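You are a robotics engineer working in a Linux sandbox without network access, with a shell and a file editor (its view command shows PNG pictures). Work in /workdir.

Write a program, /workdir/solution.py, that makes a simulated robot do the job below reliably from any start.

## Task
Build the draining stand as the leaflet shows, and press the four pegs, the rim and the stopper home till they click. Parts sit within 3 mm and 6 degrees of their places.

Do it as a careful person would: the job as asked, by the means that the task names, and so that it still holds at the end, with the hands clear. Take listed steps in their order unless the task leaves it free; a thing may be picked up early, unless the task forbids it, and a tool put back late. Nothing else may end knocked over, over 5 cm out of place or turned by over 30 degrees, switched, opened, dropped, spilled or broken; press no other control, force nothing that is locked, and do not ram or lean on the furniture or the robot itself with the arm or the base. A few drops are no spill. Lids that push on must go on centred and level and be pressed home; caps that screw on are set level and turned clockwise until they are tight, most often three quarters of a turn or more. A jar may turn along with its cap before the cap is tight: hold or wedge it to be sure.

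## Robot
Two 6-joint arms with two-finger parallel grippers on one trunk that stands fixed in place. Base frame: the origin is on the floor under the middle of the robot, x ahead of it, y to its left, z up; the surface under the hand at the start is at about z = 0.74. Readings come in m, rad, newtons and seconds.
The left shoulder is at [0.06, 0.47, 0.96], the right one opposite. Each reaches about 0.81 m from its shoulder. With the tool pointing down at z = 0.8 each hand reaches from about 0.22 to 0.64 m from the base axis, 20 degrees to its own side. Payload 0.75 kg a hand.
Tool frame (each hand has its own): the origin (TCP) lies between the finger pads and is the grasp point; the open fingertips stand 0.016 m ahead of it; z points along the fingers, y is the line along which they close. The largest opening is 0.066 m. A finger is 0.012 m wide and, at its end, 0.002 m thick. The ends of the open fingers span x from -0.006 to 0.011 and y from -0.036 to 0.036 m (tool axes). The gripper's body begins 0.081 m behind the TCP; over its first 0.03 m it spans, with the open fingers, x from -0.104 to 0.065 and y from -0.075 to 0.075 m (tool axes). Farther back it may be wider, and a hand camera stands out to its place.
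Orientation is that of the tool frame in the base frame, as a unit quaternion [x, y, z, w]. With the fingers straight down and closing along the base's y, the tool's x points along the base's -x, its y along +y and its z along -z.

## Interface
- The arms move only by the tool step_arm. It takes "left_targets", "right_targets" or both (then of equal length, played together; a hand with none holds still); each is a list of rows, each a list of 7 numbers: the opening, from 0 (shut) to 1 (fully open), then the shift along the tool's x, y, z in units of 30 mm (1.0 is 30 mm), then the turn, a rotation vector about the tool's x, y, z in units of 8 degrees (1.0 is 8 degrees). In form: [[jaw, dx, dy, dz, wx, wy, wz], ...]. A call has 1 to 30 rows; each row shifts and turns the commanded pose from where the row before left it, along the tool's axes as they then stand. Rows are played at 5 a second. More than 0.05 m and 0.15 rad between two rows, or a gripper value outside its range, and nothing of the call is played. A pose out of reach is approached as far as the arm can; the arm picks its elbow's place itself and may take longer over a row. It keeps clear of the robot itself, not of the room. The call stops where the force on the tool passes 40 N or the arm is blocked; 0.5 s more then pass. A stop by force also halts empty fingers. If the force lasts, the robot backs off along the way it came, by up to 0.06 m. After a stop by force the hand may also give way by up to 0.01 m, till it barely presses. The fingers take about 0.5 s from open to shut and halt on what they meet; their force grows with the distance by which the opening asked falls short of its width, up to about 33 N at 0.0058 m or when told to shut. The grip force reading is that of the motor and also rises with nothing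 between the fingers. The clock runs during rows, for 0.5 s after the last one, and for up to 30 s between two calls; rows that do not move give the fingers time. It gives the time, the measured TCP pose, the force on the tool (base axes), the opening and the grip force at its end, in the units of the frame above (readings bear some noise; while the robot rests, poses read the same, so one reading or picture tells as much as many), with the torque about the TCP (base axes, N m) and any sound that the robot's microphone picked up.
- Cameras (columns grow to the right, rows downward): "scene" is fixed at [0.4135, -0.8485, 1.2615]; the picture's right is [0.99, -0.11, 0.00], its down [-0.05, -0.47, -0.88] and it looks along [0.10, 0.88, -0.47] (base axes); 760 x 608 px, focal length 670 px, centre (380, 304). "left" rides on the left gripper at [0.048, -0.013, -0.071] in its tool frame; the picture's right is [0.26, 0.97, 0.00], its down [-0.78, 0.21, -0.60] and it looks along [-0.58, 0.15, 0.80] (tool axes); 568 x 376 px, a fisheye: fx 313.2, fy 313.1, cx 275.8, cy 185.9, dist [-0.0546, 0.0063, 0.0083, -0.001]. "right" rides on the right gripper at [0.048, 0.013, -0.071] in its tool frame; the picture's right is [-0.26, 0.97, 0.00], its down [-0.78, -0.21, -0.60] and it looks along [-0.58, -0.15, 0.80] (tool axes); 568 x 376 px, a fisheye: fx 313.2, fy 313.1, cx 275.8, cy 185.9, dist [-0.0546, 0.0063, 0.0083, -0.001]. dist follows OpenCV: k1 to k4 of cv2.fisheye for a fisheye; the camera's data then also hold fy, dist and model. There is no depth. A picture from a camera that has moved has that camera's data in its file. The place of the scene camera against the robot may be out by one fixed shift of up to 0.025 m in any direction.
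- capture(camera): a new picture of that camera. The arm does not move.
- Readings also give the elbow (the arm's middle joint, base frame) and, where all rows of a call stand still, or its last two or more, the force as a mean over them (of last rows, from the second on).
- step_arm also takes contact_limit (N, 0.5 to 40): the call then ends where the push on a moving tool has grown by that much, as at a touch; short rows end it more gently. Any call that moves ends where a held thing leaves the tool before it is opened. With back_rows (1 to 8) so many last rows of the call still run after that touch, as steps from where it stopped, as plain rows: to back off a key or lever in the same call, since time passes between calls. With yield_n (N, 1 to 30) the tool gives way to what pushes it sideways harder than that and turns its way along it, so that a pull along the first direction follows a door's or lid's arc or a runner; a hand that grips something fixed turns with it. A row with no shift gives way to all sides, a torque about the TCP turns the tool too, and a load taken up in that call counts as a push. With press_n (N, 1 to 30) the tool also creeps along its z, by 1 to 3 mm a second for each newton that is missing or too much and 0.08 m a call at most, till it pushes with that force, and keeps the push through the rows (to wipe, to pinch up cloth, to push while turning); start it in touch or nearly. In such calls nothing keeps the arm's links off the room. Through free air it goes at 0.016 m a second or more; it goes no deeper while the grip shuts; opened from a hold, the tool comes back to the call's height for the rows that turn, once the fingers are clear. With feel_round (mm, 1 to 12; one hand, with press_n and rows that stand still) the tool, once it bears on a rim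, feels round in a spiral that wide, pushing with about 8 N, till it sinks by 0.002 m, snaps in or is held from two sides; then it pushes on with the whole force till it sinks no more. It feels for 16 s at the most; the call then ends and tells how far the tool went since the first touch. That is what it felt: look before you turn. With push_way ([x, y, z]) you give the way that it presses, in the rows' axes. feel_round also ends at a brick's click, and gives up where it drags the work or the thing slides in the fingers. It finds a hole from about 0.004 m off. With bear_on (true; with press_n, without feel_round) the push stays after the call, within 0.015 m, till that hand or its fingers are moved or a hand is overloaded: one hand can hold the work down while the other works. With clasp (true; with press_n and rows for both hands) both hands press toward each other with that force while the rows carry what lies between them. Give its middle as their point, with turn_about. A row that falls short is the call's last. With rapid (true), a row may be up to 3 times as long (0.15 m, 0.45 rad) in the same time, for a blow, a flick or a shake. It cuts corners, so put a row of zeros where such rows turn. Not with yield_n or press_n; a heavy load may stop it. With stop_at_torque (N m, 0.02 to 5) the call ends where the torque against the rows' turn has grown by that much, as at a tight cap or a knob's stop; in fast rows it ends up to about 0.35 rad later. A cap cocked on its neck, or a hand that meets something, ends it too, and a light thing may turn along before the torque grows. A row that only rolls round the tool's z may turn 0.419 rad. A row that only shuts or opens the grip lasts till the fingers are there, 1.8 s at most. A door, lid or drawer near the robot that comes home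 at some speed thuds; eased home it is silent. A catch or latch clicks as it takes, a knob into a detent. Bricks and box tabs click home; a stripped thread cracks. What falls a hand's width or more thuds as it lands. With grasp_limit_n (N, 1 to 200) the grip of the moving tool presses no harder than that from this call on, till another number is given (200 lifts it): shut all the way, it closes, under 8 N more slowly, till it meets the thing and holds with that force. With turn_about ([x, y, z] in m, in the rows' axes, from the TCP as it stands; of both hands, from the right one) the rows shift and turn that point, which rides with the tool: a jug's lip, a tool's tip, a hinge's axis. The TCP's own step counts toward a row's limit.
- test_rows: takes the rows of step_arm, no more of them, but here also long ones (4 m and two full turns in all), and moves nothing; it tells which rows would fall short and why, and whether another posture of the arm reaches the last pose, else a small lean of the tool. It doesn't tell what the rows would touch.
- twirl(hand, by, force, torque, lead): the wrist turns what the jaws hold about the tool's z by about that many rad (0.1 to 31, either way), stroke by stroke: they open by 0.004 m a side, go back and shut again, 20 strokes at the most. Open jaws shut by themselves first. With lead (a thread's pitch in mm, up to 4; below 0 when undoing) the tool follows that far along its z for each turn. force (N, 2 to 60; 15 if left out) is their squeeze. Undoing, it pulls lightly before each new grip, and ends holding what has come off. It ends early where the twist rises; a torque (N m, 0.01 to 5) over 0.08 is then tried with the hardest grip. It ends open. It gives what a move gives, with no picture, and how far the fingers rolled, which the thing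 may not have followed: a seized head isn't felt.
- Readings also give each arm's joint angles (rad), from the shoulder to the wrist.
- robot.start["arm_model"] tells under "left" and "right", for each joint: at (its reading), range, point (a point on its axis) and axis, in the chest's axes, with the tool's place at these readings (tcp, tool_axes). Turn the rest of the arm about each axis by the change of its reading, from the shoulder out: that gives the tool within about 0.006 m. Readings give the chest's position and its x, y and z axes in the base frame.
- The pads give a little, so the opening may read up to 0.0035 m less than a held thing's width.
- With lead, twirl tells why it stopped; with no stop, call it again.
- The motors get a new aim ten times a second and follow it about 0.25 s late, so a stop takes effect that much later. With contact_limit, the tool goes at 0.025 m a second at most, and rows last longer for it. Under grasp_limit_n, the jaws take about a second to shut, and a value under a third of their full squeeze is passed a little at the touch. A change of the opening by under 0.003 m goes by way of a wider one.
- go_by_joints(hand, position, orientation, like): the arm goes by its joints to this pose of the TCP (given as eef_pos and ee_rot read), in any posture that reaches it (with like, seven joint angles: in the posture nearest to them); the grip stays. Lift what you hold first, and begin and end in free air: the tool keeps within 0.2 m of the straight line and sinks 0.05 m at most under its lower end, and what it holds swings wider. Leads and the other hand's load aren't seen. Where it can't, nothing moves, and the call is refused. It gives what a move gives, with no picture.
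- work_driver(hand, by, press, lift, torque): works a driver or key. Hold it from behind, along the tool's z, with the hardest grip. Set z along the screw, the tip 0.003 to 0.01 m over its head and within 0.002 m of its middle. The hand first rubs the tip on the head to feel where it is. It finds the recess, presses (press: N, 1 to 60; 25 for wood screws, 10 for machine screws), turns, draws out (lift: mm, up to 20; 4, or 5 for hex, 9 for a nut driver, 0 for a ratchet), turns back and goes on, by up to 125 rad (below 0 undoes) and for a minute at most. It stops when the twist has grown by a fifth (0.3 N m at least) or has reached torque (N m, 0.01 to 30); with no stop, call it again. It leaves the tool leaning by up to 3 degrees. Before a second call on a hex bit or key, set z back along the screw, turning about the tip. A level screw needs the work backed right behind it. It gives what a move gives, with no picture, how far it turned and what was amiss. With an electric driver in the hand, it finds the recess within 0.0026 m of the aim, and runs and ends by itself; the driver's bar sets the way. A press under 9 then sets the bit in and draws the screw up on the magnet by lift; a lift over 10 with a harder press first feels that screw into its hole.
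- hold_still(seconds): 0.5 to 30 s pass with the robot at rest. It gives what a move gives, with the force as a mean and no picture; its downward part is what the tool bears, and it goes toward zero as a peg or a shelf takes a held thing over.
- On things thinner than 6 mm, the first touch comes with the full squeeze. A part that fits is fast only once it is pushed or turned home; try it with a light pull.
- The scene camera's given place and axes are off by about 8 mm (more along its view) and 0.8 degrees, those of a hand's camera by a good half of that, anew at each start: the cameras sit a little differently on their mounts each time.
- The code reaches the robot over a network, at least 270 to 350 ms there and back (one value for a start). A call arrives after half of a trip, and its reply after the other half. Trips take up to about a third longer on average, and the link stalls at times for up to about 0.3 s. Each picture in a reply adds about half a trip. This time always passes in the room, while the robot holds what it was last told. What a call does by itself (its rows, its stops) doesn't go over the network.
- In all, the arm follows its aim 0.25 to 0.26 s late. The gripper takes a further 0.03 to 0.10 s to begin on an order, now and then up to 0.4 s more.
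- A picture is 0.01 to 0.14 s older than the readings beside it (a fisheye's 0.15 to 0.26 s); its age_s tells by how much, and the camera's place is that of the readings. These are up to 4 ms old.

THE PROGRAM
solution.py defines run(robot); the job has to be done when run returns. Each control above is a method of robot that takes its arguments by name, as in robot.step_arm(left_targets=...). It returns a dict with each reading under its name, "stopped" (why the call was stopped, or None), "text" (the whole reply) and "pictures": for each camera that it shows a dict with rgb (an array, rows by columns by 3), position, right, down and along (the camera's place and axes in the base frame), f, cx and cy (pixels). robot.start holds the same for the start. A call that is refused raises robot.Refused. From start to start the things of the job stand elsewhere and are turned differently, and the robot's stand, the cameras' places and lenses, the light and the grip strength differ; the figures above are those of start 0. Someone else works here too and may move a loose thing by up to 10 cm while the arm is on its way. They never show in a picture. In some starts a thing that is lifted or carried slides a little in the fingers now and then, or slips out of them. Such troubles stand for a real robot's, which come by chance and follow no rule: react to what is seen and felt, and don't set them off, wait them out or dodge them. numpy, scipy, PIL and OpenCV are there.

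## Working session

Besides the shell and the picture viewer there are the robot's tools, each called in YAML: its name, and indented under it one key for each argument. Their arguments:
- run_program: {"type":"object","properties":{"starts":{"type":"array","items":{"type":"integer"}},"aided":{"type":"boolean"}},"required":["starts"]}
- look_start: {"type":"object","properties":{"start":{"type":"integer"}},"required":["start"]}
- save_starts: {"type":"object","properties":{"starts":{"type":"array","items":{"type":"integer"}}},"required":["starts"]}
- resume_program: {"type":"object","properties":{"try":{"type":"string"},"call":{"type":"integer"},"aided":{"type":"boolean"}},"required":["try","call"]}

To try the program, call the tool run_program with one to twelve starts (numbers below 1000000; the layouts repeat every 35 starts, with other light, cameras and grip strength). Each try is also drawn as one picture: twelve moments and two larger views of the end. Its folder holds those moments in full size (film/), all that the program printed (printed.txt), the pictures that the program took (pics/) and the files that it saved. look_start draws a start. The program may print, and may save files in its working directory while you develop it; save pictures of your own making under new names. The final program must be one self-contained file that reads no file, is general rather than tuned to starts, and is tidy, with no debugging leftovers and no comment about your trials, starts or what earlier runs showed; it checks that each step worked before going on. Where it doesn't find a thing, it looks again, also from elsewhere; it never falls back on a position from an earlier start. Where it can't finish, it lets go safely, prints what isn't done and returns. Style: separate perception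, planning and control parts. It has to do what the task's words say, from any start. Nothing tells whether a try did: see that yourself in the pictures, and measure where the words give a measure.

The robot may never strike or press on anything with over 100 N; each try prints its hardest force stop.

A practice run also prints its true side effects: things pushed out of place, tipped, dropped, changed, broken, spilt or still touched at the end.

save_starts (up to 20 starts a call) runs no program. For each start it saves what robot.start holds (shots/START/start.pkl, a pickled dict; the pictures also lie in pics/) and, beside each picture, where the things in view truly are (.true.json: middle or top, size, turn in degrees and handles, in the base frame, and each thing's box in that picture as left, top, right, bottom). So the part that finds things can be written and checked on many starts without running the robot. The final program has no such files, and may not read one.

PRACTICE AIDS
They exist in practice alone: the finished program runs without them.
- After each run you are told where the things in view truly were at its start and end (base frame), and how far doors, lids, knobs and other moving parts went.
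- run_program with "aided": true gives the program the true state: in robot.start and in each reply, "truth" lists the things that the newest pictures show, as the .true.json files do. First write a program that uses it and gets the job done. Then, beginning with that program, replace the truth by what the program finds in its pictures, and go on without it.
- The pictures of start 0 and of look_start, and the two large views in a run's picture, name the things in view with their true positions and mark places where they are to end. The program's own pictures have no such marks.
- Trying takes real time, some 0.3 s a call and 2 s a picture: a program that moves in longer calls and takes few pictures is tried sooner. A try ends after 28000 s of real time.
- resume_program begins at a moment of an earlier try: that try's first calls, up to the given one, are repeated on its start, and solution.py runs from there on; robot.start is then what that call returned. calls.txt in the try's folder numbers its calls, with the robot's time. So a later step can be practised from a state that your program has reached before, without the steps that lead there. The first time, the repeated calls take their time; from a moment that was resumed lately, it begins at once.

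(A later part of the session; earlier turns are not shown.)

run_program:
  starts: [371,372,373,374,375,376,377,378,379,380,381,382]

```text
start 371: the program ran to its end; ended at 963 s after 418 calls; force stops 0; side effects: none; picture: runs/033_start371/film.png
truly, at the start (base frame, m): draining base middle [0.475, 0.015, 0.763], turned -90.0 degrees; plate rail middle [0.333, 0.291, 0.761], turned 97.0 degrees; plate rail middle [0.403, 0.279, 0.761], turned 80.0 degrees; peg bar middle [0.286, 0.006, 0.762], turned -99.0 degrees; plate hoop middle [0.5, 0.385, 0.802], turned -90.0 degrees; plate hoop middle [0.5, 0.349, 0.802], turned -90.0 degrees; plate hoop middle [0.5, 0.313, 0.802], turned -90.0 degrees; plate hoop middle [0.5, 0.277, 0.802], turned -90.0 degrees; plate hoop middle [0.5, 0.241, 0.802], turned -90.0 degrees; plate hoop middle [0.5, 0.205, 0.802], turned -90.0 degrees; drain grid middle [0.46, -0.225, 0.756], turned 72.0 degrees; cutlery sleeve middle [0.458, -0.314, 0.794], turned -94.0 degrees; glass peg middle [0.535, -0.197, 0.806], turned -90.0 degrees; glass peg middle [0.535, -0.242, 0.806], turned -90.0 degrees; glass peg middle [0.535, -0.287, 0.806], turned -90.0 degrees; glass peg middle [0.535, -0.332, 0.806], turned -90.0 degrees
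truly, at the end (base frame, m): draining base middle [0.475, 0.015, 0.763], turned -90.0 degrees; plate rail middle [0.477, 0.049, 0.769], turned -90.0 degrees; plate rail middle [0.547, 0.049, 0.769], turned -90.0 degrees; peg bar middle [0.413, 0.049, 0.77], turned -90.0 degrees; plate hoop middle [0.511, 0.12, 0.806], turned 90.0 degrees; plate hoop middle [0.512, 0.091, 0.806], turned 90.0 degrees; plate hoop middle [0.512, 0.064, 0.806], turned 90.0 degrees; plate hoop middle [0.511, 0.035, 0.806], turned 90.0 degrees; plate hoop middle [0.512, 0.007, 0.806], turned -90.0 degrees; plate hoop middle [0.512, -0.021, 0.806], turned -90.0 degrees; cutlery sleeve middle [0.519, -0.09, 0.802], turned -95.0 degrees; glass peg middle [0.413, 0.115, 0.814], turned -92.0 degrees; glass peg middle [0.413, 0.071, 0.814], turned -91.0 degrees; glass peg middle [0.413, 0.027, 0.814], turned -75.0 degrees; glass peg middle [0.413, -0.017, 0.814], turned -92.0 degrees; sleeve rim middle [0.519, -0.09, 0.846], turned -161.0 degrees
The stand is built.

start 372: the program ran to its end; ended at 1058 s after 422 calls; force stops 0; side effects: none; picture: runs/033_start372/film.png
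truly, at the start (base frame, m): draining base middle [0.525, 0.015, 0.763], turned -90.0 degrees; plate rail middle [0.365, 0.28, 0.761], turned -90.0 degrees; plate rail middle [0.455, 0.278, 0.761], turned 84.0 degrees; peg bar middle [0.374, -0.004, 0.762], turned -78.0 degrees; plate hoop middle [0.55, 0.385, 0.802], turned -90.0 degrees; plate hoop middle [0.55, 0.349, 0.802], turned -90.0 degrees; plate hoop middle [0.55, 0.313, 0.802], turned -90.0 degrees; plate hoop middle [0.55, 0.277, 0.802], turned -90.0 degrees; plate hoop middle [0.55, 0.241, 0.802], turned -90.0 degrees; plate hoop middle [0.55, 0.205, 0.802], turned -90.0 degrees; drain grid middle [0.453, -0.197, 0.756], turned 47.0 degrees; cutlery sleeve middle [0.668, -0.315, 0.782], turned -19.0 degrees; glass peg middle [0.585, -0.198, 0.806], turned -90.0 degrees; glass peg middle [0.585, -0.243, 0.806], turned -90.0 degrees; glass peg middle [0.585, -0.288, 0.806], turned -90.0 degrees; glass peg middle [0.585, -0.333, 0.806], turned -90.0 degrees
truly, at the end (base frame, m): draining base middle [0.433, 0.02, 0.763], turned -89.0 degrees; plate rail middle [0.434, 0.053, 0.769], turned -89.0 degrees; plate rail middle [0.504, 0.055, 0.769], turned -89.0 degrees; peg bar middle [0.371, 0.053, 0.77], turned -89.0 degrees; plate hoop middle [0.467, 0.125, 0.806], turned -89.0 degrees; plate hoop middle [0.468, 0.097, 0.806], turned -89.0 degrees; plate hoop middle [0.469, 0.068, 0.806], turned 91.0 degrees; plate hoop middle [0.47, 0.041, 0.806], turned -89.0 degrees; plate hoop middle [0.47, 0.012, 0.806], turned -89.0 degrees; plate hoop middle [0.471, -0.016, 0.806], turned -89.0 degrees; cutlery sleeve middle [0.481, -0.083, 0.802], turned 27.0 degrees; glass peg middle [0.369, 0.118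, 0.814], turned -107.0 degrees; glass peg middle [0.37, 0.074, 0.814], turned -106.0 degrees; glass peg middle [0.371, 0.03, 0.814], turned -89.0 degrees; glass peg middle [0.372, -0.014, 0.814], turned -74.0 degrees; sleeve rim middle [0.481, -0.083, 0.846], turned -133.0 degrees
Setback: the stopper lies otherwise than it seemed.
The stand is built.

start 373: the program ran to its end; ended at 1166 s after 511 calls; force stops 0; side effects: none; picture: runs/033_start373/film.png
truly, at the start (base frame, m): draining base middle [0.526, 0.049, 0.763], turned -90.0 degrees; plate rail middle [0.344, 0.404, 0.761], turned -80.0 degrees; plate rail middle [0.419, 0.313, 0.761], turned -90.0 degrees; peg bar middle [0.371, 0.048, 0.762], turned -90.0 degrees; plate hoop middle [0.548, 0.419, 0.802], turned -90.0 degrees; plate hoop middle [0.549, 0.383, 0.802], turned -90.0 degrees; plate hoop middle [0.549, 0.347, 0.802], turned -90.0 degrees; plate hoop middle [0.549, 0.311, 0.802], turned -90.0 degrees; plate hoop middle [0.55, 0.275, 0.802], turned -90.0 degrees; plate hoop middle [0.55, 0.239, 0.802], turned -90.0 degrees; drain grid middle [0.703, -0.228, 0.744], turned 145.0 degrees; cutlery sleeve middle [0.512, -0.197, 0.794], turned -78.0 degrees; glass peg middle [0.588, -0.163, 0.806], turned -90.0 degrees; glass peg middle [0.588, -0.208, 0.806], turned -90.0 degrees; glass peg middle [0.589, -0.253, 0.806], turned -90.0 degrees; glass peg middle [0.589, -0.298, 0.806], turned -90.0 degrees
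truly, at the end (base frame, m): draining base middle [0.521, 0.026, 0.763], turned -89.0 degrees; plate rail middle [0.522, 0.06, 0.769], turned 91.0 degrees; plate rail middle [0.592, 0.062, 0.769], turned -89.0 degrees; peg bar middle [0.459, 0.059, 0.77], turned -89.0 degrees; plate hoop middle [0.556, 0.131, 0.806], turned -89.0 degrees; plate hoop middle [0.557, 0.103, 0.806], turned -89.0 degrees; plate hoop middle [0.557, 0.075, 0.806], turned -89.0 degrees; plate hoop middle [0.557, 0.047, 0.806], turned -89.0 degrees; plate hoop middle [0.558, 0.019, 0.806], turned -89.0 degrees; plate hoop middle [0.558, -0.009, 0.806], turned -89.0 degrees; cutlery sleeve middle [0.568, -0.078, 0.802], turned -134.0 degrees; glass peg middle [0.457, 0.125, 0.814], turned -30.0 degrees; glass peg middle [0.458, 0.081, 0.814], turned -94.0 degrees; glass peg middle [0.459, 0.037, 0.814], turned -105.0 degrees; glass peg middle [0.46, -0.007, 0.814], turned -119.0 degrees; sleeve rim middle [0.568, -0.078, 0.846], turned -153.0 degrees
Setback: the hoop does not enter its seat.
Setback: the hoop does not enter its seat.
Setback: the hoop is not home.
Setback: the hoop does not enter its seat.
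Setback: the peg does not enter its seat.
The stand is built.

start 374: the program ran to its end; ended at 1075 s after 439 calls; force stops 0; side effects: none; picture: runs/033_start374/film.png
truly, at the start (base frame, m): draining base middle [0.525, 0.015, 0.763], turned -90.0 degrees; plate rail middle [0.378, 0.341, 0.761], turned 71.0 degrees; plate rail middle [0.617, 0.455, 0.749], turned -178.0 degrees; peg bar middle [0.37, 0.015, 0.762], turned -90.0 degrees; plate hoop middle [0.55, 0.385, 0.802], turned -90.0 degrees; plate hoop middle [0.55, 0.349, 0.802], turned -90.0 degrees; plate hoop middle [0.55, 0.313, 0.802], turned -90.0 degrees; plate hoop middle [0.55, 0.277, 0.802], turned -90.0 degrees; plate hoop middle [0.55, 0.241, 0.802], turned -90.0 degrees; plate hoop middle [0.55, 0.205, 0.802], turned -90.0 degrees; drain grid middle [0.738, -0.403, 0.744], turned 176.0 degrees; cutlery sleeve middle [0.437, -0.464, 0.768], turned -176.0 degrees; glass peg middle [0.585, -0.197, 0.806], turned -90.0 degrees; glass peg middle [0.585, -0.242, 0.806], turned -90.0 degrees; glass peg middle [0.585, -0.287, 0.806], turned -90.0 degrees; glass peg middle [0.585, -0.332, 0.806], turned -90.0 degrees
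truly, at the end (base frame, m): draining base middle [0.482, 0.02, 0.763], turned -89.0 degrees; plate rail middle [0.554, 0.055, 0.769], turned 91.0 degrees; plate rail middle [0.484, 0.055, 0.769], turned -89.0 degrees; peg bar middle [0.42, 0.054, 0.77], turned -89.0 degrees; plate hoop middle [0.518, 0.125, 0.806], turned 91.0 degrees; plate hoop middle [0.518, 0.097, 0.806], turned -89.0 degrees; plate hoop middle [0.518, 0.069, 0.806], turned -90.0 degrees; plate hoop middle [0.518, 0.041, 0.806], turned -89.0 degrees; plate hoop middle [0.519, 0.013, 0.806], turned -89.0 degrees; plate hoop middle [0.519, -0.016, 0.806], turned -89.0 degrees; cutlery sleeve middle [0.529, -0.084, 0.802], turned 1.0 degrees; glass peg middle [0.419, 0.12, 0.814], turned -119.0 degrees; glass peg middle [0.42, 0.076, 0.814], turned -119.0 degrees; glass peg middle [0.42, 0.032, 0.815], turned -119.0 degrees; glass peg middle [0.42, -0.013, 0.814], turned -119.0 degrees; sleeve rim middle [0.529, -0.084, 0.846], turned 115.0 degrees
Setback: the stopper is not where it was.
The stand is built.

start 375: the program ran to its end; ended at 998 s after 438 calls; force stops 0; side effects: none; picture: runs/033_start375/film.png
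truly, at the start (base frame, m): draining base middle [0.525, 0.015, 0.763], turned -90.0 degrees; plate rail middle [0.34, 0.315, 0.761], turned -108.0 degrees; plate rail middle [0.421, 0.319, 0.761], turned 91.0 degrees; peg bar middle [0.329, -0.08, 0.762], turned 88.0 degrees; plate hoop middle [0.55, 0.385, 0.802], turned -90.0 degrees; plate hoop middle [0.55, 0.349, 0.802], turned -90.0 degrees; plate hoop middle [0.55, 0.313, 0.802], turned -90.0 degrees; plate hoop middle [0.55, 0.277, 0.802], turned -90.0 degrees; plate hoop middle [0.55, 0.241, 0.802], turned -90.0 degrees; plate hoop middle [0.55, 0.205, 0.802], turned -90.0 degrees; drain grid middle [0.713, -0.242, 0.744], turned -99.0 degrees; cutlery sleeve middle [0.587, -0.431, 0.782], turned 101.0 degrees; glass peg middle [0.585, -0.197, 0.806], turned -90.0 degrees; glass peg middle [0.585, -0.242, 0.806], turned -90.0 degrees; glass peg middle [0.585, -0.287, 0.806], turned -90.0 degrees; glass peg middle [0.585, -0.332, 0.806], turned -90.0 degrees
truly, at the end (base frame, m): draining base middle [0.483, 0.02, 0.763], turned -89.0 degrees; plate rail middle [0.484, 0.054, 0.769], turned -89.0 degrees; plate rail middle [0.554, 0.055, 0.769], turned 91.0 degrees; peg bar middle [0.42, 0.053, 0.77], turned 91.0 degrees; plate hoop middle [0.518, 0.125, 0.806], turned 90.0 degrees; plate hoop middle [0.518, 0.096, 0.806], turned -89.0 degrees; plate hoop middle [0.519, 0.068, 0.806], turned -89.0 degrees; plate hoop middle [0.519, 0.041, 0.806], turned -89.0 degrees; plate hoop middle [0.52, 0.013, 0.806], turned -89.0 degrees; plate hoop middle [0.52, -0.015, 0.806], turned -89.0 degrees; cutlery sleeve middle [0.528, -0.084, 0.802], turned 60.0 degrees; glass peg middle [0.419, 0.119, 0.814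], turned -120.0 degrees; glass peg middle [0.42, 0.075, 0.814], turned -119.0 degrees; glass peg middle [0.42, 0.031, 0.814], turned -107.0 degrees; glass peg middle [0.421, -0.013, 0.814], turned -75.0 degrees; sleeve rim middle [0.528, -0.084, 0.846], turned -116.0 degrees
Setback: the rail slipped out of the fingers.
The stand is built.

start 376: the program ran to its end; ended at 1076 s after 436 calls; force stops 0; side effects: none; picture: runs/033_start376/film.png
truly, at the start (base frame, m): draining base middle [0.525, 0.015, 0.763], turned -90.0 degrees; plate rail middle [0.343, 0.314, 0.761], turned 91.0 degrees; plate rail middle [0.464, 0.288, 0.761], turned 88.0 degrees; peg bar middle [0.37, 0.015, 0.762], turned -90.0 degrees; plate hoop middle [0.55, 0.385, 0.802], turned -90.0 degrees; plate hoop middle [0.55, 0.349, 0.802], turned -90.0 degrees; plate hoop middle [0.55, 0.313, 0.802], turned -90.0 degrees; plate hoop middle [0.55, 0.277, 0.802], turned -90.0 degrees; plate hoop middle [0.55, 0.241, 0.802], turned -90.0 degrees; plate hoop middle [0.55, 0.205, 0.802], turned -90.0 degrees; drain grid middle [0.431, -0.402, 0.751], turned -140.0 degrees; cutlery sleeve middle [0.471, -0.284, 0.794], turned -5.0 degrees; glass peg middle [0.585, -0.197, 0.806], turned -90.0 degrees; glass peg middle [0.585, -0.242, 0.806], turned -90.0 degrees; glass peg middle [0.585, -0.287, 0.806], turned -90.0 degrees; glass peg middle [0.585, -0.332, 0.806], turned -90.0 degrees
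truly, at the end (base frame, m): draining base middle [0.48, 0.021, 0.763], turned -89.0 degrees; plate rail middle [0.552, 0.056, 0.769], turned 91.0 degrees; plate rail middle [0.482, 0.055, 0.769], turned -89.0 degrees; peg bar middle [0.418, 0.054, 0.77], turned -89.0 degrees; plate hoop middle [0.516, 0.126, 0.806], turned 91.0 degrees; plate hoop middle [0.516, 0.098, 0.806], turned -89.0 degrees; plate hoop middle [0.516, 0.07, 0.806], turned -89.0 degrees; plate hoop middle [0.517, 0.041, 0.806], turned -89.0 degrees; plate hoop middle [0.517, 0.013, 0.806], turned -89.0 degrees; plate hoop middle [0.518, -0.015, 0.806], turned -89.0 degrees; cutlery sleeve middle [0.526, -0.082, 0.802], turned 106.0 degrees; glass peg middle [0.417, 0.12, 0.814], turned -106.0 degrees; glass peg middle [0.418, 0.076, 0.814], turned -105.0 degrees; glass peg middle [0.419, 0.032, 0.814], turned -104.0 degrees; glass peg middle [0.419, -0.012, 0.814], turned -89.0 degrees; sleeve rim middle [0.526, -0.082, 0.846], turned 170.0 degrees
Setback: the rail slipped out of the fingers.
The stand is built.

start 377: the program ran to its end; ended at 1010 s after 433 calls; force stops 0; side effects: none; picture: runs/033_start377/film.png
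truly, at the start (base frame, m): draining base middle [0.578, 0.018, 0.763], turned -89.0 degrees; plate rail middle [0.411, 0.278, 0.761], turned -89.0 degrees; plate rail middle [0.512, 0.335, 0.761], turned 97.0 degrees; peg bar middle [0.382, -0.021, 0.762], turned 82.0 degrees; plate hoop middle [0.593, 0.388, 0.802], turned -89.0 degrees; plate hoop middle [0.594, 0.352, 0.802], turned -89.0 degrees; plate hoop middle [0.595, 0.316, 0.802], turned -89.0 degrees; plate hoop middle [0.596, 0.28, 0.802], turned -89.0 degrees; plate hoop middle [0.597, 0.244, 0.802], turned -89.0 degrees; plate hoop middle [0.598, 0.208, 0.802], turned -89.0 degrees; drain grid middle [0.439, -0.17, 0.756], turned -9.0 degrees; cutlery sleeve middle [0.68, -0.413, 0.788], turned -176.0 degrees; glass peg middle [0.644, -0.193, 0.806], turned -89.0 degrees; glass peg middle [0.645, -0.238, 0.806], turned -89.0 degrees; glass peg middle [0.646, -0.283, 0.806], turned -89.0 degrees; glass peg middle [0.647, -0.328, 0.806], turned -89.0 degrees
truly, at the end (base frame, m): draining base middle [0.485, 0.021, 0.763], turned -88.0 degrees; plate rail middle [0.555, 0.057, 0.769], turned -89.0 degrees; plate rail middle [0.485, 0.055, 0.769], turned 92.0 degrees; peg bar middle [0.422, 0.053, 0.77], turned -88.0 degrees; plate hoop middle [0.518, 0.126, 0.806], turned -89.0 degrees; plate hoop middle [0.519, 0.098, 0.806], turned -89.0 degrees; plate hoop middle [0.52, 0.07, 0.806], turned -88.0 degrees; plate hoop middle [0.521, 0.042, 0.806], turned -88.0 degrees; plate hoop middle [0.522, 0.014, 0.806], turned -88.0 degrees; plate hoop middle [0.523, -0.014, 0.806], turned -88.0 degrees; cutlery sleeve middle [0.533, -0.082, 0.802], turned -135.0 degrees; glass peg middle [0.42,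 0.119, 0.814], turned -88.0 degrees; glass peg middle [0.421, 0.075, 0.815], turned -74.0 degrees; glass peg middle [0.423, 0.031, 0.814], turned -43.0 degrees; glass peg middle [0.424, -0.012, 0.814], turned -28.0 degrees; sleeve rim middle [0.533, -0.082, 0.846], turned -26.0 degrees
The stand is built.

start 378: the program ran to its end; ended at 1087 s after 446 calls; force stops 0; side effects: none; picture: runs/033_start378/film.png
truly, at the start (base frame, m): draining base middle [0.575, 0.065, 0.763], turned -90.0 degrees; plate rail middle [0.362, 0.387, 0.758], turned 95.0 degrees; plate rail middle [0.47, 0.33, 0.761], turned -90.0 degrees; peg bar middle [0.42, 0.065, 0.762], turned -90.0 degrees; plate hoop middle [0.6, 0.435, 0.802], turned -90.0 degrees; plate hoop middle [0.6, 0.399, 0.802], turned -90.0 degrees; plate hoop middle [0.6, 0.363, 0.802], turned -90.0 degrees; plate hoop middle [0.6, 0.327, 0.802], turned -90.0 degrees; plate hoop middle [0.6, 0.291, 0.802], turned -90.0 degrees; plate hoop middle [0.6, 0.255, 0.802], turned -90.0 degrees; drain grid middle [0.392, -0.332, 0.756], turned 28.0 degrees; cutlery sleeve middle [0.538, -0.208, 0.794], turned -124.0 degrees; glass peg middle [0.635, -0.147, 0.806], turned -90.0 degrees; glass peg middle [0.635, -0.192, 0.806], turned -90.0 degrees; glass peg middle [0.635, -0.237, 0.806], turned -90.0 degrees; glass peg middle [0.635, -0.282, 0.806], turned -90.0 degrees
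truly, at the end (base frame, m): draining base middle [0.471, -0.054, 0.763], turned -88.0 degrees; plate rail middle [0.472, -0.019, 0.769], turned -88.0 degrees; plate rail middle [0.542, -0.016, 0.769], turned -88.0 degrees; peg bar middle [0.408, -0.022, 0.77], turned -88.0 degrees; plate hoop middle [0.504, 0.053, 0.806], turned -88.0 degrees; plate hoop middle [0.505, 0.025, 0.806], turned -88.0 degrees; plate hoop middle [0.506, -0.003, 0.806], turned -88.0 degrees; plate hoop middle [0.507, -0.032, 0.806], turned -88.0 degrees; plate hoop middle [0.508, -0.06, 0.806], turned -88.0 degrees; plate hoop middle [0.509, -0.088, 0.806], turned -88.0 degrees; cutlery sleeve middle [0.52, -0.156, 0.802], turned -58.0 degrees; glass peg middle [0.406, 0.044, 0.814], turned -60.0 degrees; glass peg middle [0.407, 0.0, 0.814], turned -58.0 degrees; glass peg middle [0.409, -0.044, 0.814], turned -44.0 degrees; glass peg middle [0.411, -0.088, 0.814], turned -44.0 degrees; sleeve rim middle [0.52, -0.156, 0.846], turned -97.0 degrees
Setback: the peg bar lies otherwise than it seemed.
The stand is built.

start 379: the program ran to its end; ended at 1374 s after 576 calls; force stops 0; side effects: none; picture: runs/033_start379/film.png
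truly, at the start (base frame, m): draining base middle [0.541, -0.003, 0.763], turned 96.0 degrees; plate rail middle [0.368, 0.337, 0.761], turned -85.0 degrees; plate rail middle [0.603, 0.456, 0.749], turned -12.0 degrees; peg bar middle [0.37, 0.015, 0.762], turned -90.0 degrees; plate hoop middle [0.55, 0.385, 0.802], turned -90.0 degrees; plate hoop middle [0.55, 0.349, 0.802], turned -90.0 degrees; plate hoop middle [0.55, 0.313, 0.802], turned -90.0 degrees; plate hoop middle [0.55, 0.277, 0.802], turned -90.0 degrees; plate hoop middle [0.55, 0.241, 0.802], turned -90.0 degrees; plate hoop middle [0.55, 0.205, 0.802], turned -90.0 degrees; drain grid middle [0.51, -0.399, 0.751], turned 8.0 degrees; cutlery sleeve middle [0.49, -0.32, 0.794], turned -90.0 degrees; glass peg middle [0.585, -0.197, 0.806], turned -90.0 degrees; glass peg middle [0.585, -0.242, 0.806], turned -90.0 degrees; glass peg middle [0.585, -0.287, 0.806], turned -90.0 degrees; glass peg middle [0.585, -0.332, 0.806], turned -90.0 degrees
truly, at the end (base frame, m): draining base middle [0.443, -0.134, 0.763], turned 96.0 degrees; plate rail middle [0.445, -0.168, 0.769], turned -83.0 degrees; plate rail middle [0.375, -0.175, 0.769], turned -83.0 degrees; peg bar middle [0.508, -0.16, 0.77], turned -83.0 degrees; plate hoop middle [0.418, -0.241, 0.806], turned -83.0 degrees; plate hoop middle [0.405, -0.13, 0.806], turned -83.0 degrees; plate hoop middle [0.408, -0.157, 0.806], turned -83.0 degrees; plate hoop middle [0.411, -0.185, 0.806], turned -83.0 degrees; plate hoop middle [0.415, -0.213, 0.806], turned -83.0 degrees; plate hoop middle [0.402, -0.102, 0.806], turned -84.0 degrees; cutlery sleeve middle [0.386, -0.036, 0.802], turned -89.0 degrees; glass peg middle [0.501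, -0.095, 0.814], turned -68.0 degrees; glass peg middle [0.506, -0.138, 0.814], turned -69.0 degrees; glass peg middle [0.511, -0.182, 0.814], turned -68.0 degrees; glass peg middle [0.515, -0.226, 0.815], turned -78.0 degrees; sleeve rim middle [0.386, -0.036, 0.846], turned 34.0 degrees
Setback: no hand can take the peg bar to its seat.
Setback: the peg is not home.
Setback: the peg does not enter its seat.
Setback: the peg does not enter its seat.
The stand is built.

start 380: the program ran to its end; ended at 985 s after 422 calls; force stops 0; side effects: none; picture: runs/033_start380/film.png
truly, at the start (base frame, m): draining base middle [0.525, 0.015, 0.763], turned -90.0 degrees; plate rail middle [0.431, 0.361, 0.761], turned 99.0 degrees; plate rail middle [0.573, 0.45, 0.749], turned -171.0 degrees; peg bar middle [0.349, -0.012, 0.762], turned -67.0 degrees; plate hoop middle [0.55, 0.385, 0.802], turned -90.0 degrees; plate hoop middle [0.55, 0.349, 0.802], turned -90.0 degrees; plate hoop middle [0.55, 0.313, 0.802], turned -90.0 degrees; plate hoop middle [0.55, 0.277, 0.802], turned -90.0 degrees; plate hoop middle [0.55, 0.241, 0.802], turned -90.0 degrees; plate hoop middle [0.55, 0.205, 0.802], turned -90.0 degrees; drain grid middle [0.391, -0.328, 0.756], turned -1.0 degrees; cutlery sleeve middle [0.469, -0.364, 0.794], turned -173.0 degrees; glass peg middle [0.585, -0.197, 0.806], turned -90.0 degrees; glass peg middle [0.585, -0.242, 0.806], turned -90.0 degrees; glass peg middle [0.585, -0.287, 0.806], turned -90.0 degrees; glass peg middle [0.585, -0.332, 0.806], turned -90.0 degrees
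truly, at the end (base frame, m): draining base middle [0.433, 0.022, 0.763], turned -89.0 degrees; plate rail middle [0.503, 0.058, 0.769], turned 91.0 degrees; plate rail middle [0.433, 0.056, 0.769], turned -89.0 degrees; peg bar middle [0.37, 0.055, 0.77], turned -89.0 degrees; plate hoop middle [0.467, 0.127, 0.806], turned -89.0 degrees; plate hoop middle [0.467, 0.099, 0.806], turned 91.0 degrees; plate hoop middle [0.468, 0.071, 0.806], turned -89.0 degrees; plate hoop middle [0.469, 0.043, 0.806], turned -89.0 degrees; plate hoop middle [0.47, 0.015, 0.806], turned -89.0 degrees; plate hoop middle [0.47, -0.013, 0.806], turned -89.0 degrees; cutlery sleeve middle [0.48, -0.081, 0.802], turned -39.0 degrees; glass peg middle [0.369, 0.121, 0.814], turned -90.0 degrees; glass peg middle [0.37, 0.077, 0.814], turned -47.0 degrees; glass peg middle [0.371, 0.032, 0.814], turned -89.0 degrees; glass peg middle [0.372, -0.012, 0.814], turned -72.0 degrees; sleeve rim middle [0.48, -0.081, 0.846], turned -36.0 degrees
Setback: the rail slipped out of the fingers.
The stand is built.

start 381: the program ran to its end; ended at 1035 s after 418 calls; force stops 0; side effects: none; picture: runs/033_start381/film.png
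truly, at the start (base frame, m): draining base middle [0.475, 0.115, 0.763], turned -90.0 degrees; plate rail middle [0.315, 0.38, 0.761], turned -90.0 degrees; plate rail middle [0.368, 0.472, 0.761], turned 97.0 degrees; peg bar middle [0.271, 0.075, 0.762], turned 92.0 degrees; plate hoop middle [0.5, 0.485, 0.802], turned -90.0 degrees; plate hoop middle [0.5, 0.449, 0.802], turned -90.0 degrees; plate hoop middle [0.5, 0.413, 0.802], turned -90.0 degrees; plate hoop middle [0.5, 0.377, 0.802], turned -90.0 degrees; plate hoop middle [0.5, 0.341, 0.802], turned -90.0 degrees; plate hoop middle [0.5, 0.305, 0.802], turned -90.0 degrees; drain grid middle [0.685, -0.21, 0.744], turned 4.0 degrees; cutlery sleeve middle [0.383, -0.282, 0.794], turned -125.0 degrees; glass peg middle [0.535, -0.097, 0.806], turned -90.0 degrees; glass peg middle [0.535, -0.142, 0.806], turned -90.0 degrees; glass peg middle [0.535, -0.187, 0.806], turned -90.0 degrees; glass peg middle [0.535, -0.232, 0.806], turned -90.0 degrees
truly, at the end (base frame, m): draining base middle [0.468, 0.09, 0.763], turned -89.0 degrees; plate rail middle [0.539, 0.125, 0.769], turned 91.0 degrees; plate rail middle [0.469, 0.125, 0.769], turned 91.0 degrees; peg bar middle [0.405, 0.124, 0.77], turned -89.0 degrees; plate hoop middle [0.503, 0.195, 0.806], turned -89.0 degrees; plate hoop middle [0.503, 0.167, 0.806], turned -90.0 degrees; plate hoop middle [0.504, 0.139, 0.806], turned -89.0 degrees; plate hoop middle [0.504, 0.111, 0.806], turned 91.0 degrees; plate hoop middle [0.504, 0.083, 0.806], turned 91.0 degrees; plate hoop middle [0.504, 0.055, 0.806], turned 91.0 degrees; cutlery sleeve middle [0.513, -0.014, 0.802], turned -9.0 degrees; glass peg middle [0.404, 0.19, 0.814], turned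 -105.0 degrees; glass peg middle [0.405, 0.146, 0.814], turned -105.0 degrees; glass peg middle [0.405, 0.102, 0.814], turned -133.0 degrees; glass peg middle [0.406, 0.058, 0.814], turned -44.0 degrees; sleeve rim middle [0.513, -0.014, 0.846], turned 81.0 degrees
The stand is built.

start 382: the program ran to its end; ended at 1103 s after 466 calls; force stops 0; side effects: none; picture: runs/033_start382/film.png
truly, at the start (base frame, m): draining base middle [0.52, 0.018, 0.763], turned -90.0 degrees; plate rail middle [0.362, 0.32, 0.761], turned -96.0 degrees; plate rail middle [0.438, 0.45, 0.758], turned 76.0 degrees; peg bar middle [0.365, 0.017, 0.762], turned -90.0 degrees; plate hoop middle [0.543, 0.389, 0.802], turned -90.0 degrees; plate hoop middle [0.543, 0.353, 0.802], turned -90.0 degrees; plate hoop middle [0.543, 0.317, 0.802], turned -90.0 degrees; plate hoop middle [0.543, 0.281, 0.802], turned -90.0 degrees; plate hoop middle [0.544, 0.245, 0.802], turned -90.0 degrees; plate hoop middle [0.544, 0.209, 0.802], turned -90.0 degrees; drain grid middle [0.444, -0.214, 0.756], turned -92.0 degrees; cutlery sleeve middle [0.473, -0.415, 0.788], turned -173.0 degrees; glass peg middle [0.581, -0.194, 0.806], turned -90.0 degrees; glass peg middle [0.582, -0.239, 0.806], turned -90.0 degrees; glass peg middle [0.582, -0.284, 0.806], turned -90.0 degrees; glass peg middle [0.582, -0.329, 0.806], turned -90.0 degrees
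truly, at the end (base frame, m): draining base middle [0.429, 0.024, 0.763], turned -88.0 degrees; plate rail middle [0.5, 0.06, 0.769], turned -88.0 degrees; plate rail middle [0.43, 0.058, 0.769], turned -88.0 degrees; peg bar middle [0.366, 0.056, 0.77], turned -88.0 degrees; plate hoop middle [0.462, 0.129, 0.806], turned -88.0 degrees; plate hoop middle [0.464, 0.101, 0.806], turned -88.0 degrees; plate hoop middle [0.464, 0.073, 0.806], turned -88.0 degrees; plate hoop middle [0.465, 0.045, 0.806], turned -88.0 degrees; plate hoop middle [0.466, 0.017, 0.806], turned -88.0 degrees; plate hoop middle [0.467, -0.011, 0.806], turned -88.0 degrees; cutlery sleeve middle [0.477, -0.078, 0.802], turned -82.0 degrees; glass peg middle [0.364, 0.122, 0.814], turned -107.0 degrees; glass peg middle [0.365, 0.078, 0.815], turned -105.0 degrees; glass peg middle [0.367, 0.035, 0.814], turned -89.0 degrees; glass peg middle [0.368, -0.01, 0.814], turned -58.0 degrees; sleeve rim middle [0.477, -0.078, 0.846], turned 155.0 degrees
Setback: the hoop slipped out of the fingers.
Setback: the grid is not where it was.
Setback: the peg does not enter its seat.
The stand is built.
```

```bash
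cd /workdir && cmp solution.py old/solution_033.py && echo same && python dev/lint.py | cut -c1-250; wc -l solution.py; ls dev; cat dev/end_sheet.py | cut -c1-200; cat dev/end_sheet5.py | cut -c1-200
```

```text
same
unused global run 3484
dupes []
unused local edges 676 {'eye'}
unused local inspect 3413 {'attempt'}
unused local finish 3457 {'attempt'}
13 # Geometry. Poses are 4 x 4 matrices in the base frame; lengths are in m, angles in rad.
134 # Shapes: the edges that a thing shows to a camera, and the room that it takes up.
135 # Their constructors take millimetres.
140 # An outline parts a colour from any other, a crease a bright face from a darker one,
141 # a spot is the crease round one of the sleeve's perforations, and a seam is any change of shade.
425 # The kit and the gripper, in millimetres.
561 # how it may lie on a level surface, the handiest way first
563 # further ones, for when it does not stand upright
564 # mm from where it first meets its seat to where it is home
566 # the points that have to meet the seat
567 # mm above its seat at which the fingers have no more room and let go
568 # a tilt from which it falls upright, if it cannot be turned back otherwise
614 # The leaflet's easel, from the middle of its front edge: the sheet's half width and lean, and its room with some to spare.
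618 # In the mat's frame: the wall, the side table and the table's front edge.
622 # How the kit is laid out: roughly where the mat lies, the base and the holders on the mat, the hoops and pegs in their holders.
629 # Where the parts belong, in the frame of the base.
650 # the middle of the fingertips' pads in the tool's frame
691 # Perception, part 1: pictures, colours and edges.
843 # Perception, part 2: laying a shape over a picture until its edges fit.
846 # px, of one edge sample
847 # px by which blur may swell or shrink a whole outline
891 # the gradient that the edges still have against the prior
892 # the share of the thing's edges that show
893 # the number of edge samples that show
894 # the number of those that were found in their places
895 # the distance from the prior, in standard deviations
896 # above zero where its holes and creases are borne out, below where they are missing
1019 # The kinematics of an arm.
1082 # Perception, part 3: one Kalman filter over the errors of both arms and the poses of all things.
1085 # what no single picture can tell better
1086 # rad: joint errors that the arm model misses
1087 # rad of travel over which they change
1252 # whether it has ever been found lying
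1366 # while a search is on, things may stand anywhere
1367 # poses of the tool at which a grip has not worked
1368 # what stands round the kit, as shapes with their poses
1560 # Perception, part 4: finding the kit with arms that are not yet calibrated, and finding loose things.
1629 # Each round through the views starts from a share of the first doubt, and trusts a single fit more than the last round did.
1685 # the table top round the middle of the mat: x from, to, y from, to
1687 # the sleeve with its inside, whose dark is no thing
1946 # Planning, part 1: room to move, and ways through it.
1949 # clearances are not told beyond this
1950 # kept on the way, save near its ends
1951 # will do where it spares a long detour
1952 # from the shoulder to the wrist
1958 # The forearm is flat near the wrist: balls at shares of the way to the elbow, and so far to the side along the wrist's axis.
2135 # Planning, part 2: where to look from.
2194 # Planning, part 3: how to grip a thing so that it can be both picked up and put in its place.
2378 # Planning, part 4: where the base should stand for a step, and where things can be put aside.
2382 # kept free round a thing that is to be picked up
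2556 # Planning, part 5: the steps of the leaflet.
2573 # how often the part has been pushed with all the force that is used
2671 # Control, part 1: moving a soft arm with friction to where it is truly wanted.
2674 # N m per rad
2675 # of the motors' aim
2676 # the units of a row
2884 # Control, part 2: both hands and their cameras together.
2887 # Where the camera looks from and to in the survey, for the left hand; the right one mirrors it.
2998 # Control, part 3: handling the parts.
3001 # N, one after the other until a part clicks
3221 # The job.
3231 # the steps for which the base's place was last looked into, and that place
3485 solution.py
G.pkl
__pycache__
a1.py
a2.py
a3.py
a4.py
a5.py
ba.py
cache_sv.py
cams.pkl
col.py
col2.py
col3.py
cp.py
e4.py
e5.py
e6.py
e7.py
e8.py
e_plug.py
e_tidy.py
ed.py
end_sheet.py
end_sheet2.py
end_sheet3.py
end_sheet4.py
end_sheet5.py
jobs.py
k1.py
k2.py
k3.py
lg.py
lib0.py
lint.py
live.py
m15.pkl
ovs.py
p1.py
p2.py
par.sh
pk.py
plot.py
poses5.pkl
q.py
q1.py
q2.py
q3.py
q4.py
q5.py
q6.py
q7.py
q8.py
q9.py
rec.py
rp.py
sheet.py
shp.py
strip.py
sv.py
t1.py
t10.py
t11.py
t12.py
t13.py
t14.py
t15.py
t16.py
t17.py
t18.py
t19.py
t2.py
t3.py
t4.py
t5.py
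t6.py
t7.py
t8.py
t9.py
t_247.py
t_274.py
t_31.py
t_easel.py
t_fe.py
t_fe2.py
t_sto.py
u1.py
u2.py
u3.py
u4.py
u5.py
u6.py
v1.py
vis.py
w1.py
w2.py
w3.py
x1.py
x10.py
x2.py
x3.py
x4.py
x5.py
x6.py
x7.py
x8.py
x9.py
import cv2,glob,sys,json,numpy as np
run=sys.argv[1]; tiles=[]
for d in sorted(glob.glob(f'/workdir/runs/{run}_*')):
    im=cv2.imread(sorted(glob.glob(d+'/film/*.png'))[-1]); h,w=im.shape[:2]
    b,g,r=[im[...,k].astype(int) for k in range(3)]
    m=((g>r+25)&(g>b+15)); m[:,int(w*.85):]=0
    m=cv2.dilate(m.astype(np.uint8),np.ones((15,15))); n,lab,st,ce=cv2.connectedComponentsWithStats(m)
    cx,cy=ce[1+np.argmax(st[1:,4])]; s=int(w*.19)
    t=cv2.getRectSubPix(im,(2*s,2*s),(float(cx),float(cy+8))); t=cv2.resize(t,(400,400),interpolation=cv2.INTER_CUBIC)
    cv2.putText(t,d.split('start')[1],(5,25),0,0.9,(0,0,255),2); tiles.append(t)
cv2.imwrite(f'/tmp/end_{run}.png',np.vstack([np.hstack(tiles[k:k+4]) for k in range(0,12,4)]))
import cv2,glob,sys,numpy as np
tiles=[]
for d in sorted(glob.glob(f'/workdir/runs/{sys.argv[1]}_*')):
    im=cv2.imread(d+'/film.png'); t=cv2.resize(im[400:600,990:1250],None,fx=1.75,fy=1.75,interpolation=cv2.INTER_CUBIC)
    cv2.putText(t,d.split('start')[1],(5,340),0,0.9,(0,0,255),2); tiles.append(t)
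cv2.imwrite('/tmp/end5.png',np.vstack([np.hstack(tiles[k:k+4]) for k in range(0,12,4)]))
```

```bash
cd /workdir && python dev/end_sheet.py 033 && python dev/end_sheet5.py 033 && ls /tmp/end_033.png /tmp/end5.png; sed -n 670,690p solution.py | cut -c1-200; sed -n 3405,3485p solution.py | cut -c1-200
```

```text
/tmp/end5.png
/tmp/end_033.png
    return [corners(*box) * MM for box in ((24, 72, -111, -81), (29, 24, -140, -83, -75), (32, 32, -200, -111))] + [np.array(camera) * MM]


class FingerEdges:
    """The outlines of the open fingers as their own camera sees them."""

    def edges(self, eye):
        lines = (((8.87, 2.1, 15.6), (19.1, 24, -35), 14, (0, 1, 1)), ((8.87, 0.07, 15.6), (-1, 0.07, 15.6), 5, (0, -1, 1)),
                 ((-1, 0.07, 15.6), (-19, 5, -35), 14, (0, -1, 0)))
        pieces = []
        for (a, b, count, outward), side in itertools.product(lines, (1, -1)):
            mirror, way = np.array([1, side, 1]), np.subtract(b, a)
            points = (a + np.linspace(0.1, 0.85, count)[:, None] * way) * MM + (0, OPENING / 2, 0)
            pieces.append(Edges.of(points * mirror, unit(way) * mirror, -unit(outward) * mirror, BLACK, OUTLINE))
        return pieces


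FINGERS = Shape([FingerEdges()], [Block(1, 1, -200, -199)])


# ======================================================================================
            if not step.engaged:
                handler.lift(step.part)
            elif step.presses % 2 == 0 and step.presses and not step.home:
                handler.withdraw(step)
        if not self.crew.ear.clicked:
            self.insert(step, attempt)
        handler.leave(step)

    def inspect(self, attempt):
        """Looks over the stand from several sides; a part that neither shows at home nor carries parts that do is no longer done."""
        scene, crew, seen = self.scene, self.crew, set()
        doubted = [step for step in self.steps() if not step.clicked and step.part is not scene.grid]
        for _ in range(3):
            for arm in scene.arms:
                crew.watch(arm, np.array([step.part.middle for step in doubted]), [step.part for step in doubted], afresh=True)
            views = [crew.hands[arm].snap() for arm in scene.arms]
            scene.observe(views, scene.base)
            seen |= {step for step in self.steps() if any(shows_home(scene, view, step) for view in views)}
            doubted = [step for step in doubted if step not in seen
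                       and np.mean([other in seen for other in self.steps() if step in other.carriers] or 0) < 0.5]
            if not doubted:
                return
        for step in doubted:
            if not crew.confirm(scene.arms, step.part):
                step.part.lose()
            elif not step.home:
                step.part.rests_on = None

    def persist(self, action, *arguments, attempts):
        """Tries an action until it works or runs into a second dead end; tells whether it worked."""
        dead_ends = 0
        for attempt in range(attempts):
            try:
                if attempt:
                    self.handler.recover()
                action(*arguments, attempt)
                return True
            except (Setback, ValueError) as setback:
                print(f"Setback: {setback}.")
                dead_ends += isinstance(setback, DeadEnd)
                if dead_ends == 2:
                    break
        return False

    def build(self):
        """Does the first open step until there is none; tells whether that worked."""
        for _ in range(len(self.steps()) + 8):
            step = next((step for step in self.steps() if not step.done), None)
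            if step is None or not self.persist(self.mount, step, attempts=12):
                return step is None
        return False

    def finish(self, attempt):
        """Puts down whatever is still held and takes both hands clear."""
        self.handler.recover()
        for thing in filter(None, map(self.scene.held, self.scene.arms)):
            self.handler.discard(thing)
        for arm in self.scene.arms:
            self.crew.park(arm)

    def work(self):
        try:
            if self.persist(self.take_stock, attempts=3) and self.build() and self.persist(self.inspect, attempts=2):
                self.build()
        finally:
            self.persist(self.finish, attempts=3)
            self.report()

    def report(self):
        left = [step.part.kind.name for step in self.steps() if not step.done]
        silent = [step.part.kind.name for step in self.steps() if step.done and step.part.kind.clicks and not step.clicked]
        if silent:
            print("Pressed home, but not heard to click:", ", ".join(silent))
        if left or not self.stretches:
            print("Not done:", ", ".join(left) or "the whole stand")
        elif not silent:
            print("The stand is built.")


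def run(robot):
    Builder(robot).work()
```

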